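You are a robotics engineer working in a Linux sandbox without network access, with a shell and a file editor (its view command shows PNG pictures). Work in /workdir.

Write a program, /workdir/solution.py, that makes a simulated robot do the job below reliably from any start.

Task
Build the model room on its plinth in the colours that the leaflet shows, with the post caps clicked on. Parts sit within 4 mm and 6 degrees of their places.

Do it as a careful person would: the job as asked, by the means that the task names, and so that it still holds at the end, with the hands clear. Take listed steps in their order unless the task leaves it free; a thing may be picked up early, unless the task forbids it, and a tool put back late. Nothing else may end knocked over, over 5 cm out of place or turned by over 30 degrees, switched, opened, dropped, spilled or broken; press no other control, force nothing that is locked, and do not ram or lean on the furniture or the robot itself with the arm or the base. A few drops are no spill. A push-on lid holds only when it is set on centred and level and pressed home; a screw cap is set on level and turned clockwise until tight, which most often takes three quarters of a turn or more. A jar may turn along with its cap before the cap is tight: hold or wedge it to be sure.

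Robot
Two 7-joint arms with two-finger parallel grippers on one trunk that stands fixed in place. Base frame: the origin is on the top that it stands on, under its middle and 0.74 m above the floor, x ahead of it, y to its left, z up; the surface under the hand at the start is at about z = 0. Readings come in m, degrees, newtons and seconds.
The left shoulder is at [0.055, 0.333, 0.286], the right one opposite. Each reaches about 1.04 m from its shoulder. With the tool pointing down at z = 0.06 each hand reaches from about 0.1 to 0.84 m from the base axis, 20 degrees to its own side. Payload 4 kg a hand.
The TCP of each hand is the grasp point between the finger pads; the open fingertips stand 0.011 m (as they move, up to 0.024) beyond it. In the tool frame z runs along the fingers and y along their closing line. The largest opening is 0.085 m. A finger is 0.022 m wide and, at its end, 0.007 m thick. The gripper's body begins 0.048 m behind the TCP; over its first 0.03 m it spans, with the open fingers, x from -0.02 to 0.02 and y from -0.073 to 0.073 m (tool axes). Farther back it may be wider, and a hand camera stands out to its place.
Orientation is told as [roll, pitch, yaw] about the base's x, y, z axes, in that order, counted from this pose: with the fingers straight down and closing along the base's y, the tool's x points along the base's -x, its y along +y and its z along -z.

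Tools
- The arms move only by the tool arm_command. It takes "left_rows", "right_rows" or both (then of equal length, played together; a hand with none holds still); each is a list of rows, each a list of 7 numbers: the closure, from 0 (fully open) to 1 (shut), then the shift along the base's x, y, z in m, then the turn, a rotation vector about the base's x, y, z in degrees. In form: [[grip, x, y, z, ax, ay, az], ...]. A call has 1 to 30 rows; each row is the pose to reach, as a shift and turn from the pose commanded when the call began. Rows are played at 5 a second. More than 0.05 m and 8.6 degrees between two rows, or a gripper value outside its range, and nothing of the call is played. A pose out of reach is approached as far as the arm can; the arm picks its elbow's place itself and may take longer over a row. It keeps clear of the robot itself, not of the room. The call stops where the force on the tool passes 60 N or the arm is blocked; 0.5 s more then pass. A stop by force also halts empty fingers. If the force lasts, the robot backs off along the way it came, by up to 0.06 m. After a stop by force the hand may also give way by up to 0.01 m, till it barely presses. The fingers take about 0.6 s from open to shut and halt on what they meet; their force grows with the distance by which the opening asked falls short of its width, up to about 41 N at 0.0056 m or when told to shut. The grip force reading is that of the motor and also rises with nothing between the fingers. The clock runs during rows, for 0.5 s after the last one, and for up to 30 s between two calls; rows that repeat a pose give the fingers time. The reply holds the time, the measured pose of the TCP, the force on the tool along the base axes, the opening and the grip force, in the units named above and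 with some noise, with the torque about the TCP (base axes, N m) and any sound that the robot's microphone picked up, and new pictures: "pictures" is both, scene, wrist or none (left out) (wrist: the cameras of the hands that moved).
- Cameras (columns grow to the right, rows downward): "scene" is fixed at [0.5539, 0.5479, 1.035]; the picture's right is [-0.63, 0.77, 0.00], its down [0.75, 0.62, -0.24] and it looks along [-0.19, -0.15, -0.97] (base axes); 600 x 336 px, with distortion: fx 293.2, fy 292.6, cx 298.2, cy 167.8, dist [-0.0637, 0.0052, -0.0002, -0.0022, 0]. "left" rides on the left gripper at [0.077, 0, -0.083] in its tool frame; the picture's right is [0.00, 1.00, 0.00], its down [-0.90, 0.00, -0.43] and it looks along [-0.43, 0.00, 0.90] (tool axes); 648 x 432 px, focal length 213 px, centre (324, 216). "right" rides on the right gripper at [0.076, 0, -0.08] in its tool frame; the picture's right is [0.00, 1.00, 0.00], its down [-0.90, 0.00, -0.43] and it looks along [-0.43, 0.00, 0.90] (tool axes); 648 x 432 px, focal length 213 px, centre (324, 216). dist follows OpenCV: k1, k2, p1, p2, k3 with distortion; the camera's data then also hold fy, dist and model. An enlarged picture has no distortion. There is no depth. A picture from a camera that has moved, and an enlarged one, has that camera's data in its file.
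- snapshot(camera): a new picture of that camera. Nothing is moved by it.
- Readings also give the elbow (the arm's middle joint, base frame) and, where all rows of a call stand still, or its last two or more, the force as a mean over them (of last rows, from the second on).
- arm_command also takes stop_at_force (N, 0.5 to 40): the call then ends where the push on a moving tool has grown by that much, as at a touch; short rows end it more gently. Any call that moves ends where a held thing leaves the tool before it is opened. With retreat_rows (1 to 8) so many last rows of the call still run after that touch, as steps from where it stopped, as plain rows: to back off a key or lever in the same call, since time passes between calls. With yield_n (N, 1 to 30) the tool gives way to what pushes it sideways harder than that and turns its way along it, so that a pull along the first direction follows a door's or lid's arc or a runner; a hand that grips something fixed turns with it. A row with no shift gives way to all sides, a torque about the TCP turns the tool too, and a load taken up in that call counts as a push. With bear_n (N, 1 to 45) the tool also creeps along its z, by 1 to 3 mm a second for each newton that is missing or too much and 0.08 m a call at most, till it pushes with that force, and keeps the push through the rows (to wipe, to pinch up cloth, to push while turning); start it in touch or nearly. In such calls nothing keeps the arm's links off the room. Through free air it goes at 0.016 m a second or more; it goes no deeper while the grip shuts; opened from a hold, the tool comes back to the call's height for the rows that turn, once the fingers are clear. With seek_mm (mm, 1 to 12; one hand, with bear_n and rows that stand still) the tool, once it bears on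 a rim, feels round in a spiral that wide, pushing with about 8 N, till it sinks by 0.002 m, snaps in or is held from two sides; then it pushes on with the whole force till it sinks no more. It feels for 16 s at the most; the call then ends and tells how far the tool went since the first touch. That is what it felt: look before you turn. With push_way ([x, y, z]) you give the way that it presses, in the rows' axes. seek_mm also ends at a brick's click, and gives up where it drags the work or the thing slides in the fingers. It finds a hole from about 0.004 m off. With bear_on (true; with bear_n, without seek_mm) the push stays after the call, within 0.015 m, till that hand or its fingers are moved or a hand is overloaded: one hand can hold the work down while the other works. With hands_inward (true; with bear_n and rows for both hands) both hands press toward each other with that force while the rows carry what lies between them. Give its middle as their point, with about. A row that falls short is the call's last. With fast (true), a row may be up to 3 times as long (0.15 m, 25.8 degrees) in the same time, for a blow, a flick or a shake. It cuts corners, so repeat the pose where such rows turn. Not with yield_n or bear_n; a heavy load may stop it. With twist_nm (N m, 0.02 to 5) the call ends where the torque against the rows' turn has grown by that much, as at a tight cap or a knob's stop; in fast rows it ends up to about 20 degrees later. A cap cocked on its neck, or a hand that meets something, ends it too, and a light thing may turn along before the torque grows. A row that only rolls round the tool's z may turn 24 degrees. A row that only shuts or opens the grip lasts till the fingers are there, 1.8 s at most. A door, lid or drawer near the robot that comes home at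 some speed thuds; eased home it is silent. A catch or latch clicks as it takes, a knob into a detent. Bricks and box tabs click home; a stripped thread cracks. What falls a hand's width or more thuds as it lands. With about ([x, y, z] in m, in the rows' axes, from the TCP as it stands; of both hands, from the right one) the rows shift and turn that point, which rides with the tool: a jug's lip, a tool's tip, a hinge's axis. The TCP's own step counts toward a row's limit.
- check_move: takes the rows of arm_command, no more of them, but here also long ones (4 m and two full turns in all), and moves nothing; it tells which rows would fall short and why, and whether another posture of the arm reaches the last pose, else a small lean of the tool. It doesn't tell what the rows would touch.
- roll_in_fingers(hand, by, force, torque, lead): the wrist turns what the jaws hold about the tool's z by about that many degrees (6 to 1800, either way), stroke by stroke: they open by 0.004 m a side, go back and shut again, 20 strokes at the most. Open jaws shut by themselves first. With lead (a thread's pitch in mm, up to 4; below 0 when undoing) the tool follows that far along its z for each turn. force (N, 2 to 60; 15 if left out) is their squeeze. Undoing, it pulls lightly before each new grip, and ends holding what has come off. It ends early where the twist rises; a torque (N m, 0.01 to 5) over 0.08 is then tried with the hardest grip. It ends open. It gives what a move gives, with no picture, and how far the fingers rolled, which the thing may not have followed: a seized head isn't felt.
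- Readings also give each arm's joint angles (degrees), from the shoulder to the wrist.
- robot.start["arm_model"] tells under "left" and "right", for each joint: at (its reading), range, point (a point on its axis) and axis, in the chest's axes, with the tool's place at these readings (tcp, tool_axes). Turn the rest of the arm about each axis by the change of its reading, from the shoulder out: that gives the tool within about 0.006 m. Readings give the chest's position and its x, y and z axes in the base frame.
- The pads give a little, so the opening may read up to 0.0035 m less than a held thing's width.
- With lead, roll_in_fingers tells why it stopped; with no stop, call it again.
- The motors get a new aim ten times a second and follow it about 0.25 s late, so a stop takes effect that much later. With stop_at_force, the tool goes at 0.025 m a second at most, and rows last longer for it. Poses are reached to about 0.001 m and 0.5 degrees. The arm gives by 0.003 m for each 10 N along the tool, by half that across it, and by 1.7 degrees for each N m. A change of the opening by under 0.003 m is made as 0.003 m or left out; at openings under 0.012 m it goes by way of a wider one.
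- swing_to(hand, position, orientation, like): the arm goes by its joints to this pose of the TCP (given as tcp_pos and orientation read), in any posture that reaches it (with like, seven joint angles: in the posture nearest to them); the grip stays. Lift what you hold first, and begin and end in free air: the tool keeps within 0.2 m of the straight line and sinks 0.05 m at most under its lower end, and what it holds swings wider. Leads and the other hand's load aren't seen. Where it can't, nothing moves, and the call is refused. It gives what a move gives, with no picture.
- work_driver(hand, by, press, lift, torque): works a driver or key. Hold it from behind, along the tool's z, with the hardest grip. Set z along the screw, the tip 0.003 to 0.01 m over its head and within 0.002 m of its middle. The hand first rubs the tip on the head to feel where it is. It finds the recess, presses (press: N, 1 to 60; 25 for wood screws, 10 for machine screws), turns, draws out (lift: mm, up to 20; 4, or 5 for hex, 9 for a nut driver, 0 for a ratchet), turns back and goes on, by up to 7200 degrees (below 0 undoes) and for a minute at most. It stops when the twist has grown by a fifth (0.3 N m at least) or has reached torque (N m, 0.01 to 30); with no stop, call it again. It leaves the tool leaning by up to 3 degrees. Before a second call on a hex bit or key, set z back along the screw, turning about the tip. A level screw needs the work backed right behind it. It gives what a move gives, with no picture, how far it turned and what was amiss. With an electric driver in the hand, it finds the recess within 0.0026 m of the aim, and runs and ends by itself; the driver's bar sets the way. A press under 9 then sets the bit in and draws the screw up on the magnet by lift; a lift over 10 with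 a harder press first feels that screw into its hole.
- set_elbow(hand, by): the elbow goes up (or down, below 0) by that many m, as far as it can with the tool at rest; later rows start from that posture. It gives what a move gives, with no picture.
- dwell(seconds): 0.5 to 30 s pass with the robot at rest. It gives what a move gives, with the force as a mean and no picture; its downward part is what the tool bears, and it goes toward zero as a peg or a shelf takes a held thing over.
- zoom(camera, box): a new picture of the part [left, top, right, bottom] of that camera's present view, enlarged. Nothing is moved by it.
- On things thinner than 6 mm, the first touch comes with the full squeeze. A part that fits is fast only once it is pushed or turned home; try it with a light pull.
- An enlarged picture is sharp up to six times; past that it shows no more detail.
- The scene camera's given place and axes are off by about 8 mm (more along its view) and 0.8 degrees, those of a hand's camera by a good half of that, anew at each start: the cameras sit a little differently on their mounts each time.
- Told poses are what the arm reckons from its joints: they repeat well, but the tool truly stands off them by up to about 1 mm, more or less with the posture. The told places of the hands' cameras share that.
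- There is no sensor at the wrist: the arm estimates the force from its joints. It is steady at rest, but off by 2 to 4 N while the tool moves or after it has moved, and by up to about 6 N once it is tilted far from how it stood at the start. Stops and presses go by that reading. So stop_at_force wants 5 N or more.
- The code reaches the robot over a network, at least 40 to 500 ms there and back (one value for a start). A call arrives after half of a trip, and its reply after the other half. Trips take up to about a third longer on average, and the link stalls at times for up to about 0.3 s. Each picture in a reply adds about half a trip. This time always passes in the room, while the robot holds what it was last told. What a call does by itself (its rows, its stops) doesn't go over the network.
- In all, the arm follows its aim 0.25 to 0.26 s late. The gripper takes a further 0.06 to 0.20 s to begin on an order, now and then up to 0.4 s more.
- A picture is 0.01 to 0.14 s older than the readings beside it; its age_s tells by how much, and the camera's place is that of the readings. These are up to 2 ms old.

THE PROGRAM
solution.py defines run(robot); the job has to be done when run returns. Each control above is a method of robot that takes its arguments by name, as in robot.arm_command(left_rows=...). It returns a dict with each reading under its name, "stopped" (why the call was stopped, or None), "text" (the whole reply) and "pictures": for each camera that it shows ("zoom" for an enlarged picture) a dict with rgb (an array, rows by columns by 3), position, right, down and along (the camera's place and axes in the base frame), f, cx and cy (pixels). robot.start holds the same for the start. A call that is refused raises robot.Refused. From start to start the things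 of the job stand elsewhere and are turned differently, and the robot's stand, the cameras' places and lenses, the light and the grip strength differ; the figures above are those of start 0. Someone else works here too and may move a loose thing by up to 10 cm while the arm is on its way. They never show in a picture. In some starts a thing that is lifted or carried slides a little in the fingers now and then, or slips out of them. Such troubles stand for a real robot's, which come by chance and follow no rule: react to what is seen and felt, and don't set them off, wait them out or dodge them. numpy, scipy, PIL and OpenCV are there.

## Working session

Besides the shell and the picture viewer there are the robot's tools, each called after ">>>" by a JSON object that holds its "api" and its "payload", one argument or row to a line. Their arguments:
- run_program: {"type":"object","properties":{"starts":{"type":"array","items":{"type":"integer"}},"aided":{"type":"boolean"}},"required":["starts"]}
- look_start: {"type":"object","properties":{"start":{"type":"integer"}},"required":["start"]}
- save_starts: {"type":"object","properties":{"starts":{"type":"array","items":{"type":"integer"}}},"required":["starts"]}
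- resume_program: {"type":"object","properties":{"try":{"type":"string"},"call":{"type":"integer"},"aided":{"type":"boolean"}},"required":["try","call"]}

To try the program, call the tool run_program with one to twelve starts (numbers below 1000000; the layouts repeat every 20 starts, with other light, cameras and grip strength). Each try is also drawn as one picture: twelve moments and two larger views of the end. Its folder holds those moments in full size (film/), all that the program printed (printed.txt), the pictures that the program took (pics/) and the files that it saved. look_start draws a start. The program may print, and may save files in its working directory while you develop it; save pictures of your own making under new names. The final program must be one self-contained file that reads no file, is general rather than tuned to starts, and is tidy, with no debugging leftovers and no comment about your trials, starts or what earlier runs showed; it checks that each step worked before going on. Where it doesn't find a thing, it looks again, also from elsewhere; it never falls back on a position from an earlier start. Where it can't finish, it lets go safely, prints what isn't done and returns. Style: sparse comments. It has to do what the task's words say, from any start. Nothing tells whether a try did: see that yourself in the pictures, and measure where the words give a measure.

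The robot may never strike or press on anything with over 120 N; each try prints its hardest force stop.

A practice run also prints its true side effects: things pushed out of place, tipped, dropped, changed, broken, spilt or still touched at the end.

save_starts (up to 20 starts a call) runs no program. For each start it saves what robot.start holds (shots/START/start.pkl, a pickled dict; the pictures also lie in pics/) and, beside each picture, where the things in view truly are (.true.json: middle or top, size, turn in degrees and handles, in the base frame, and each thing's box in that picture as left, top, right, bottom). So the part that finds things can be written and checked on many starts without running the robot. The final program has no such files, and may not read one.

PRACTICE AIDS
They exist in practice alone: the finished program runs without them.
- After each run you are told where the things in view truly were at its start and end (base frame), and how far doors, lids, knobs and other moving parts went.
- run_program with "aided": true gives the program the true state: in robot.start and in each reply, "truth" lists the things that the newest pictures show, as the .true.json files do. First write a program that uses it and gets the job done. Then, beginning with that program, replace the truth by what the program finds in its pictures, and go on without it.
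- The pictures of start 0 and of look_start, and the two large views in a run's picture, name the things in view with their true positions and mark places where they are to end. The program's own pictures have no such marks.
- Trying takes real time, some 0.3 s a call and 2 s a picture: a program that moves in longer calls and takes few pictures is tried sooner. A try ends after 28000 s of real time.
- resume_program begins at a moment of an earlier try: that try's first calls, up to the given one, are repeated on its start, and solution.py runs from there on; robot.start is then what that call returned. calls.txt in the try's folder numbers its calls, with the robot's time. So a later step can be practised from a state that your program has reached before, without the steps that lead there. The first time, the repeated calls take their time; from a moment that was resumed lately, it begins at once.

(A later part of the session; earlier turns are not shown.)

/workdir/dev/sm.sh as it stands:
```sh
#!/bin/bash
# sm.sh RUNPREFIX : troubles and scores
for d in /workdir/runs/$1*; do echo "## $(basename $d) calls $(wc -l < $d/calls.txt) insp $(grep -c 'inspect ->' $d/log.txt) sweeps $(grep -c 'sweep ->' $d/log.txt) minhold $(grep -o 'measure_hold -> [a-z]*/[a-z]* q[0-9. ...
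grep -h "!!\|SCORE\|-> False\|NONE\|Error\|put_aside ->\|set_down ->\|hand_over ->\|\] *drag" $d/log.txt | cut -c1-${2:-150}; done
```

```bash
cd /workdir; cp solution.py dev/sol_024.py; dev/sm.sh 024 120 | uniq -f 2 | grep -v "drag\|hand_over"
```

```text
## 024_start0 calls 594 insp 13 sweeps 1 minhold cap/1.07 rail0.75 dado1.08 wall0.90 post0.69 
[230]  slide_in -> False tcp(301.4,359.2,172.2) seat(301.3,358.9,91.9) (0,) true(301,357,151)y78t4
[240]  slide_in -> False tcp(301.5,358.0,172.9) seat(301.4,357.9,92.4) (0,) true(301,357,152)y78t3
[251]  slide_in -> False tcp(302.1,357.7,166.6) seat(301.7,358.0,92.0) (0,) true(302,356,146)y78t8
[262]  slide_in -> False tcp(299.3,357.3,171.6) seat(299.6,357.5,97.1) (0,) true(300,358,151)y78t4
[365]  slide_in -> False tcp(302.0,359.1,206.6) seat(301.3,358.7,151.7) (0,) true(301,355,179)y-102t10
[380]  slide_in -> False tcp(301.5,355.6,205.9) seat(300.5,355.1,150.7) (0,) true(302,355,178)y-102t3
[388]   !! measure_hold Askew('the wall has shifted too far in the fingers')
[396] put_aside -> (391.9,782.3,0.0)
[592] check -> SCORE t=1088 0.8/0 0.8/0 0.6/0 0.4/0 1.2/0 1.8/0 0.6/0 0.4/0 1.1/0 0.9/0 1.0/0 0.8/0
## 024_start10 calls 477 insp 12 sweeps 1 minhold cap/1.07 rail0.78 dado1.00 wall1.12 post0.76 
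[475] check -> SCORE t=934 1.1/0 0.4/0 0.8/0 0.6/0 0.6/0 0.5/0 0.9/0 1.4/0 1.3/0 1.2/0 0.6/0 1.0/0
## 024_start12 calls 491 insp 12 sweeps 1 minhold cap/1.02 rail0.88 dado1.12 wall1.04 post0.78 
[489] check -> SCORE t=903 0.7/0 0.7/0 0.4/0 0.8/0 0.3/0 0.8/0 1.2/0 1.3/0 0.9/0 0.8/0 1.9/0 0.6/0
## 024_start13 calls 237 insp 7 sweeps 1 minhold dado0.98 post0.75 
[153]   !! take_back Trouble('the dado cannot be taken back')
[165] put_aside -> (380.0,-104.6,0.0)
[172]  !! do Trouble('the hand has no room to take the dado')
[203] put_aside -> (380.0,-104.6,0.0)
[221]  !! check Trouble('the left hand did not get where it was sent')
[228] check -> SCORE t=526 0.7/0 0.7/0 0.7/0 160.1/0 245.0/0 243.2/0 192.6/0 173.9/0 246.0/0 304.5/0 189.3/0 325.9/0
[231]  !! put_aside Trouble('the left hand did not get where it was sent')
## 024_start16 calls 554 insp 15 sweeps 1 minhold cap/1.02 rail0.73 dado1.13 wall1.04 post0.72 
[293]  slide_in -> False tcp(340.0,262.4,170.1) seat(340.4,262.6,89.7) (0,) true(338,263,151)y-178t177
[418]  set_down -> w0.0328 0.052
[552] check -> SCORE t=1010 1.1/0 1.1/0 1.1/0 1.3/0 0.7/0 1.3/0 1.2/180 0.7/0 0.7/0 1.2/0 1.2/0 1.2/0
## 024_start19 calls 516 insp 12 sweeps 1 minhold cap/1.10 rail0.66 dado1.02 wall0.97 post0.77 
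[270]  slide_in -> False tcp(409.6,353.6,172.1) seat(409.4,353.6,91.6) (0,) true(408,369,152)y-82t3
[280]  slide_in -> False tcp(410.0,354.1,172.0) seat(409.3,353.8,91.5) (0,) true(408,370,152)y-82t3
[295]  slide_in -> False tcp(407.9,354.2,159.7) seat(408.1,353.7,91.8) (0,) true(406,369,143)y-82t11
[514] check -> SCORE t=992 0.8/0 0.8/0 0.8/0 0.3/0 0.3/0 1.2/0 0.3/0 1.1/0 0.7/0 0.9/0 0.9/0 0.9/0
## 024_start3 calls 480 insp 12 sweeps 1 minhold cap/0.96 rail0.83 dado1.05 wall1.05 post0.69 
[226]  slide_in -> False tcp(310.8,319.8,172.5) seat(310.3,319.7,91.1) (0,) true(309,323,150)y-60t4
[478] check -> SCORE t=986 0.7/0 0.7/0 0.7/0 1.2/0 0.6/0 1.2/0 1.2/0 1.1/0 0.6/0 0.9/0 0.9/0 0.9/0
## 024_start5 calls 475 insp 12 sweeps 1 minhold cap/1.08 rail0.76 dado1.11 wall1.07 post0.78 
[473] check -> SCORE t=826 0.7/0 0.6/0 0.7/0 1.5/0 1.8/0 0.5/0 0.5/0 0.5/0 1.5/0 0.9/0 0.8/0 0.9/0
## 024_start6 calls 699 insp 14 sweeps 1 minhold cap/1.11 rail0.76 dado1.05 wall0.89 post0.50 
[55]  plant -> False tcp(415.1,264.0,128.8) seat(416.0,263.2,119.0) () true(415,263,85)y64t1
[69]  plant -> False tcp(413.4,261.9,145.4) seat(413.6,263.5,128.6) () true(412,264,103)y-26t3
[342]  slide_in -> False tcp(444.3,328.9,208.4) seat(444.1,328.7,141.6) (0,) true(443,326,180)y-116t9
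[355]  slide_in -> False tcp(445.6,329.0,205.4) seat(445.0,328.9,150.5) (0,) true(446,330,177)y64t5
[368]  slide_in -> False tcp(445.2,328.1,205.2) seat(444.9,327.5,150.8) (0,) true(445,327,177)y-116t5
[379]  slide_in -> False tcp(443.9,328.0,206.2) seat(443.1,327.8,145.3) (0,) true(444,327,178)y-116t4
[389]  slide_in -> False tcp(443.8,327.1,213.0) seat(443.4,326.9,145.4) (0,) true(443,326,184)y-116t5
[399]  slide_in -> False tcp(443.5,328.2,209.2) seat(443.8,327.6,141.8) (0,) true(443,326,181)y-116t8
[409]  slide_in -> False tcp(444.2,326.2,212.4) seat(443.4,326.8,145.6) (0,) true(444,326,184)y-115t5
[420]  slide_in -> False tcp(444.0,327.4,207.0) seat(443.6,327.2,145.8) (0,) true(444,326,179)y-116t9
[421]  !! do Trouble('the wall would not go in')
[425]   !! measure_hold Askew('the wall has shifted too far in the fingers')
[432] put_aside -> (379.8,799.1,0.0)
[489]  slide_in -> False tcp(349.0,294.7,207.9) seat(348.7,295.1,140.8) (0,) true(348,295,179)y154t3
[499]  slide_in -> False tcp(348.5,295.8,207.2) seat(347.7,295.7,140.3) (0,) true(348,296,178)y154t4
[511]  slide_in -> False tcp(347.6,294.5,205.7) seat(347.1,294.6,149.7) (0,) true(347,295,177)y154t5
[521]  slide_in -> False tcp(348.7,297.1,204.8) seat(347.6,297.0,137.3) (0,) true(347,298,177)y154t12
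[531]  slide_in -> False tcp(344.9,296.8,206.5) seat(344.5,297.0,139.7) (0,) true(347,296,179)y154t3
[538]   !! measure_hold Askew('the wall has shifted too far in the fingers')
[545] put_aside -> (380.0,799.2,0.0)
[697] check -> SCORE t=1110 0.3/0 0.9/0 0.9/0 0.6/0 0.6/0 0.8/0 0.5/0 0.5/0 0.6/0 0.6/0 1.0/0 1.0/0
## 024_start7 calls 518 insp 15 sweeps 1 minhold cap/0.99 rail0.59 dado0.89 wall1.02 post0.75 
[217]   !! measure_hold Askew('the rail has shifted too far in the fingers')
[225] put_aside -> (344.2,-78.6,0.0)
[289]  slide_in -> False tcp(293.2,388.5,171.2) seat(292.9,388.7,90.0) (0,) true(293,386,151)y-94t4
[516] check -> SCORE t=964 0.3/0 0.3/0 0.3/0 0.2/0 0.2/0 0.2/0 1.0/0 0.2/0 1.3/0 0.6/0 0.6/0 0.6/0
## 024_start8 calls 482 insp 13 sweeps 1 minhold cap/0.99 rail0.69 dado1.11 wall1.08 post0.69 
[128]  !! do Dropped('the part slipped out of the fingers')
[480] check -> SCORE t=938 0.1/0 0.1/0 0.1/0 0.1/0 0.1/0 0.1/0 1.0/0 0.1/0 0.1/0 0.5/0 0.5/0 0.5/0
## 024_start9 calls 504 insp 12 sweeps 1 minhold cap/0.97 rail0.71 dado1.12 wall1.05 post0.82 
[188]  slide_in -> False tcp(350.5,246.7,202.2) seat(349.5,247.0,84.6) (0.008,) true(351,247,166)y167t2
[240]  slide_in -> False tcp(435.5,301.3,173.5) seat(434.4,301.6,92.1) (0,) true(435,303,152)y-103t2
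[502] check -> SCORE t=1001 0.4/0 0.7/0 1.1/0 1.2/0 0.3/0 1.2/0 0.8/0 1.2/0 0.3/0 0.6/0 0.8/0 1.5/0
```

```bash
cd /workdir && wc -l dev/src/*
```

```text
  188 dev/src/p1_geometry.py
  173 dev/src/p2_parts.py
  428 dev/src/p3_vision.py
  236 dev/src/p4_arm.py
  170 dev/src/p5_plan.py
  251 dev/src/p6_job.py
  513 dev/src/p7_build.py
 1959 total
```

```bash
cd /workdir && cat dev/src/p4_arm.py
```

```text
# ---------------------------------------------------------------- the arms

class Link:
    """The robot with its latest readings."""

    def __init__(self, robot):
        self.robot, self.now, self.clicks = robot, dict(robot.start), 0

    def call(self, tool, **arguments):
        try:
            reply = getattr(self.robot, tool)(**arguments)
        except self.robot.Refused as refusal:
            raise Trouble(f'{tool} was refused: {refusal}') from refusal
        if 'left_tcp_pos' in reply:
            self.now = reply
        self.clicks += any(sound in str(reply.get('heard')) for sound in ('snap', 'click'))
        return reply


def split_pose(R):
    """Tool axes as a lean (a rotation vector) and a yaw."""
    lean = swing(-Z, R[:, 2])
    return rotvec(lean), heading(lean.T @ R @ DOWN @ X)


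def join_pose(lean, yaw):
    return turn(lean, np.linalg.norm(lean)) @ tool_down(yaw)


class Arm:
    def __init__(self, link, side):
        self.link, self.side = link, side
        start = link.robot.start
        model = start['arm_model'][side]
        joints = np.array(model['point']) + start['chest position']
        self.shoulder = np.array([*joints[0, :2], joints[1, 2]])
        self.upper, self.fore = np.linalg.norm(joints[3] - joints[1]), np.linalg.norm(joints[5] - joints[3])
        self.wrist = np.linalg.norm(np.array(model['tcp']) - model['point'][5])
        self.aim, self.settled = self.pose, 1
        self.opening, self.holding = WIDE_OPEN, False
        self.camera = Camera(start['pictures'][side], self.pose)
        self.rigid = wrist_boxes() + CAMERA_HOUSING.at(self.camera.mount)
        self.rigid_skin = self.rigid.skin(14 * MM)
        self.skins = {}

    def reading(self, name):
        return np.array(self.link.now[f'{self.side}_{name}'], float)

    @property
    def pose(self):
        R = Rotation.from_euler('xyz', self.reading('orientation'), degrees=True).as_matrix()
        return frame(self.reading('tcp_pos'), R @ DOWN)

    @property
    def width(self):
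        return float(self.reading('grip_width'))

    def front(self):
        """The fingers and the palm as they stand."""
        return (finger_boxes(self.width) + palm_boxes(self.width)).at(self.pose)

    def skin(self, opening):
        """Points on the fingers, and on the rest of the hand."""
        key = round(opening / MM)
        if key not in self.skins:
            self.skins[key] = (finger_boxes(key * MM).skin(4.5 * MM),
                               np.vstack([palm_boxes(key * MM).skin(10 * MM), self.rigid_skin]))
        return self.skins[key]

    def radius(self, p):
        return np.linalg.norm((p - self.shoulder)[:2])

    def azimuth(self, p):
        return heading(p - self.shoulder)

    def posture(self, T):
        """With the elbow up: the bend of the elbow and wrist, the last joint's angle and the elbow's place."""
        tool = T[:3, 2]
        reach = T[:3, 3] - self.wrist * tool - self.shoulder
        d = np.linalg.norm(reach)
        bend = np.degrees(np.arccos(np.clip((d * d - self.upper ** 2 - self.fore ** 2) / (2 * self.upper * self.fore), -1, 1)))
        rise = np.arccos(np.clip((d * d + self.upper ** 2 - self.fore ** 2) / (2 * d * self.upper), -1, 1))
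        hinge = unit(np.cross(Z, reach))
        elbow = self.upper * (np.cos(rise) * reach + np.sin(rise) * np.cross(reach, hinge)) / d
        forearm = unit(reach - elbow)
        axis = unit(np.cross(forearm, tool) + 0.25 * hinge)
        roll = np.degrees(np.arctan2(-axis @ T[:3, 0], -axis @ T[:3, 1]))
        return bend, angle(forearm, tool), roll, self.shoulder + elbow

    def ease(self, T):
        """Degrees left to the nearest joint limit; below 0 the pose is out of reach."""
        bend, flex, roll, _ = self.posture(T)
        return min(2 * (141.5 - bend), bend - 18, 112 - flex, 163 - abs(roll))

    def rows(self, poses):
        closure = 1.0 if self.holding else 1 - self.opening / WIDE_OPEN
        return [[float(v) for v in (closure, *(T[:3, 3] - self.aim[:3, 3]), *rotvec(T[:3, :3] @ self.aim[:3, :3].T))]
                for T in poses]

    def line(self, goals, step=0.04):
        return [T for a, b in zip([self.aim, *goals], goals) for T in steps(a, b, step)]

    def play(self, poses, **options):
        """Plays the poses; False where the arm was stopped."""
        while poses:
            count = 30
            for i, T in enumerate(poses[:30]):
                if gap(self.aim, T)[1] > 165:
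                    count = i
                    break
            batch, poses, begun = poses[:count], poses[count:], self.aim
            reply = self.link.call('arm_command', **{f'{self.side}_rows': self.rows(batch)}, pictures='none', **options)
            self.track(reply, begun, batch, 'bear_n' in options)
            if self.holding and (self.width < 3 * MM or 'left the tool' in str(reply['stopped'])):
                self.holding, self.opening = False, self.width
                raise Dropped('the part slipped out of the fingers')
            if reply['stopped']:
                return False
        return True

    def track(self, reply, begun, batch, pressing):
        """Keeps an estimate of the commanded pose, which the rows count from."""
        pose = self.pose
        if "row's line" in str(reply['stopped']):
            along = [blend(a, b, t) for a, b in zip([begun] + batch, batch) for t in np.linspace(0, 1, 21)]
            self.aim, self.settled = min(along, key=lambda T: np.linalg.norm(T[:3, 3] - pose[:3, 3])), 1
        elif reply['stopped'] or pressing or np.any(np.greater(gap(pose, batch[-1]), (4 * MM, 2))):
            self.aim, self.settled = pose, 0
        elif np.linalg.norm(self.reading('wrist_force')) > 5.5:
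            self.aim = batch[-1]
        else:
            self.settled += 1
            self.aim = blend(batch[-1], pose, max(0.25, 1 / self.settled))

    def move(self, *goals, step=0.04, **options):
        return self.play(self.line(goals, step), **options)

    def reach(self, *goals, step=0.04, **options):
        """Moves and makes sure that the hand got there."""
        if not self.move(*goals, step=step, **options) or np.any(np.greater(gap(self.pose, goals[-1]), (5 * MM, 3))):
            raise Trouble(f'the {self.side} hand did not get where it was sent')

    def feel(self, goal, force, step=0.004):
        """Moves slowly; False where it meets something first."""
        return self.move(goal, step=step, stop_at_force=force)

    def touch(self, goal):
        """Goes down to the goal; True where it comes to bear on something first."""
        for _ in range(4):
            if self.feel(goal, 7) and self.pose[2, 3] < goal[2, 3] + 2 * MM:
                return False
            height = self.pose[2, 3]
            self.move(shifted(self.aim, -2 * MM * Z))
            if height - self.pose[2, 3] < 1.2 * MM:
                break
        return True

    def sink(self, goals):
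        """Goes down by way of the goals; False once the hand lags, which shows a touch sooner than the force does."""
        lag = 0.0
        for i, goal in enumerate(goals):
            height, asked = self.pose[2, 3], self.aim[2, 3] - goal[2, 3]
            free = self.feel(goal, 9)
            lag += (i > 0) * (asked - height + self.pose[2, 3])
            if not free or lag > 1.3 * MM:
                return False
        return True

    def seek(self):
        self.play([self.aim] * 2, bear_n=12, seek_mm=3, push_way=[0, 0, -1])

    def tip(self):
        return apply(self.pose, fingertip(self.width) * Z)

    def press(self, force, over):
        """Pushes down from a touch, up to that force or a click, with the fingertips kept over a point.

        The arm gives sideways under load, so each step steers it back. Returns how high the fingertips stood at the end.
        """
        start, clicks = shifted(self.aim, (over - self.tip()) * (1, 1, 0)), self.link.clicks
        for _ in range(24):
            aside = np.clip(0.7 * (over - self.tip()), -MM, MM) + self.aim[:3, 3] - start[:3, 3]
            goal = shifted(start, np.r_[np.clip(aside[:2], -8 * MM, 8 * MM), self.aim[2, 3] - start[2, 3] - 2.5 * MM])
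            if not self.play([goal]):
                break
            self.aim = goal
            if self.link.clicks > clicks or self.reading('wrist_force')[2] > force:
                break
        height = self.tip()[2]
        self.move(start, shifted(start, 0.025 * Z), step=0.008)
        return height

    def open(self, opening):
        if self.holding or abs(opening - self.opening) > 2 * MM:
            self.opening, self.holding = min(opening, WIDE_OPEN), False
            self.play([self.aim])

    def grip(self):
        self.opening = 0.0
        self.play([self.aim])
        self.holding = self.width > 3 * MM
        return self.width

    def route(self, start, goal, winding):
        """A straight way that keeps off the arm's own column, with the yaw wound the given way."""
        (lean0, yaw0), (lean1, yaw1) = split_pose(start[:3, :3]), split_pose(goal[:3, :3])
        twist = wrap(yaw1 - yaw0)
        twist -= winding * 360 * np.sign(twist)
        n = int(np.ceil(max(gap(start, goal)[0] / 0.036, np.hypot(twist, np.linalg.norm(lean1 - lean0)) / 7.6, 1)))
        nearest = min(self.radius(start[:3, 3]), self.radius(goal[:3, 3]), 0.27)
        poses = []
        for t in np.arange(1, n + 1) / n:
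            p = start[:3, 3] + t * (goal[:3, 3] - start[:3, 3])
            p = p + bearing(self.azimuth(p)) * max(0.0, nearest - self.radius(p))
            poses.append(frame(p, join_pose(lean0 + t * (lean1 - lean0), yaw0 + t * twist)))
        return poses

    def winding(self, start, goal):
        """0 or 1: the way round that keeps the last joint off its stop."""
        joint = self.reading('joint angles')[6] * (1 if self.side == 'left' else -1)
        first = self.posture(start)[2]
        if abs(first) > 120 and abs(joint) > 100 and gap(start, self.aim)[1] < 30 and first * joint < 0:
            first -= 360 * np.sign(first)
        ends = []
        for winding in (0, 1):
            rolls = [first] + [self.posture(T)[2] for T in self.route(start, goal, winding)[::-3][::-1]]
            ends.append(abs(np.unwrap(rolls, period=360)[-1]))
        return int(ends[1] < ends[0])

    def raise_elbow(self):
        low = self.posture(self.pose)[3][2] - self.reading('elbow')[2]
        if low > 0.05:
            self.link.call('set_elbow', hand=self.side, by=float(low))
            self.settled = 0
```

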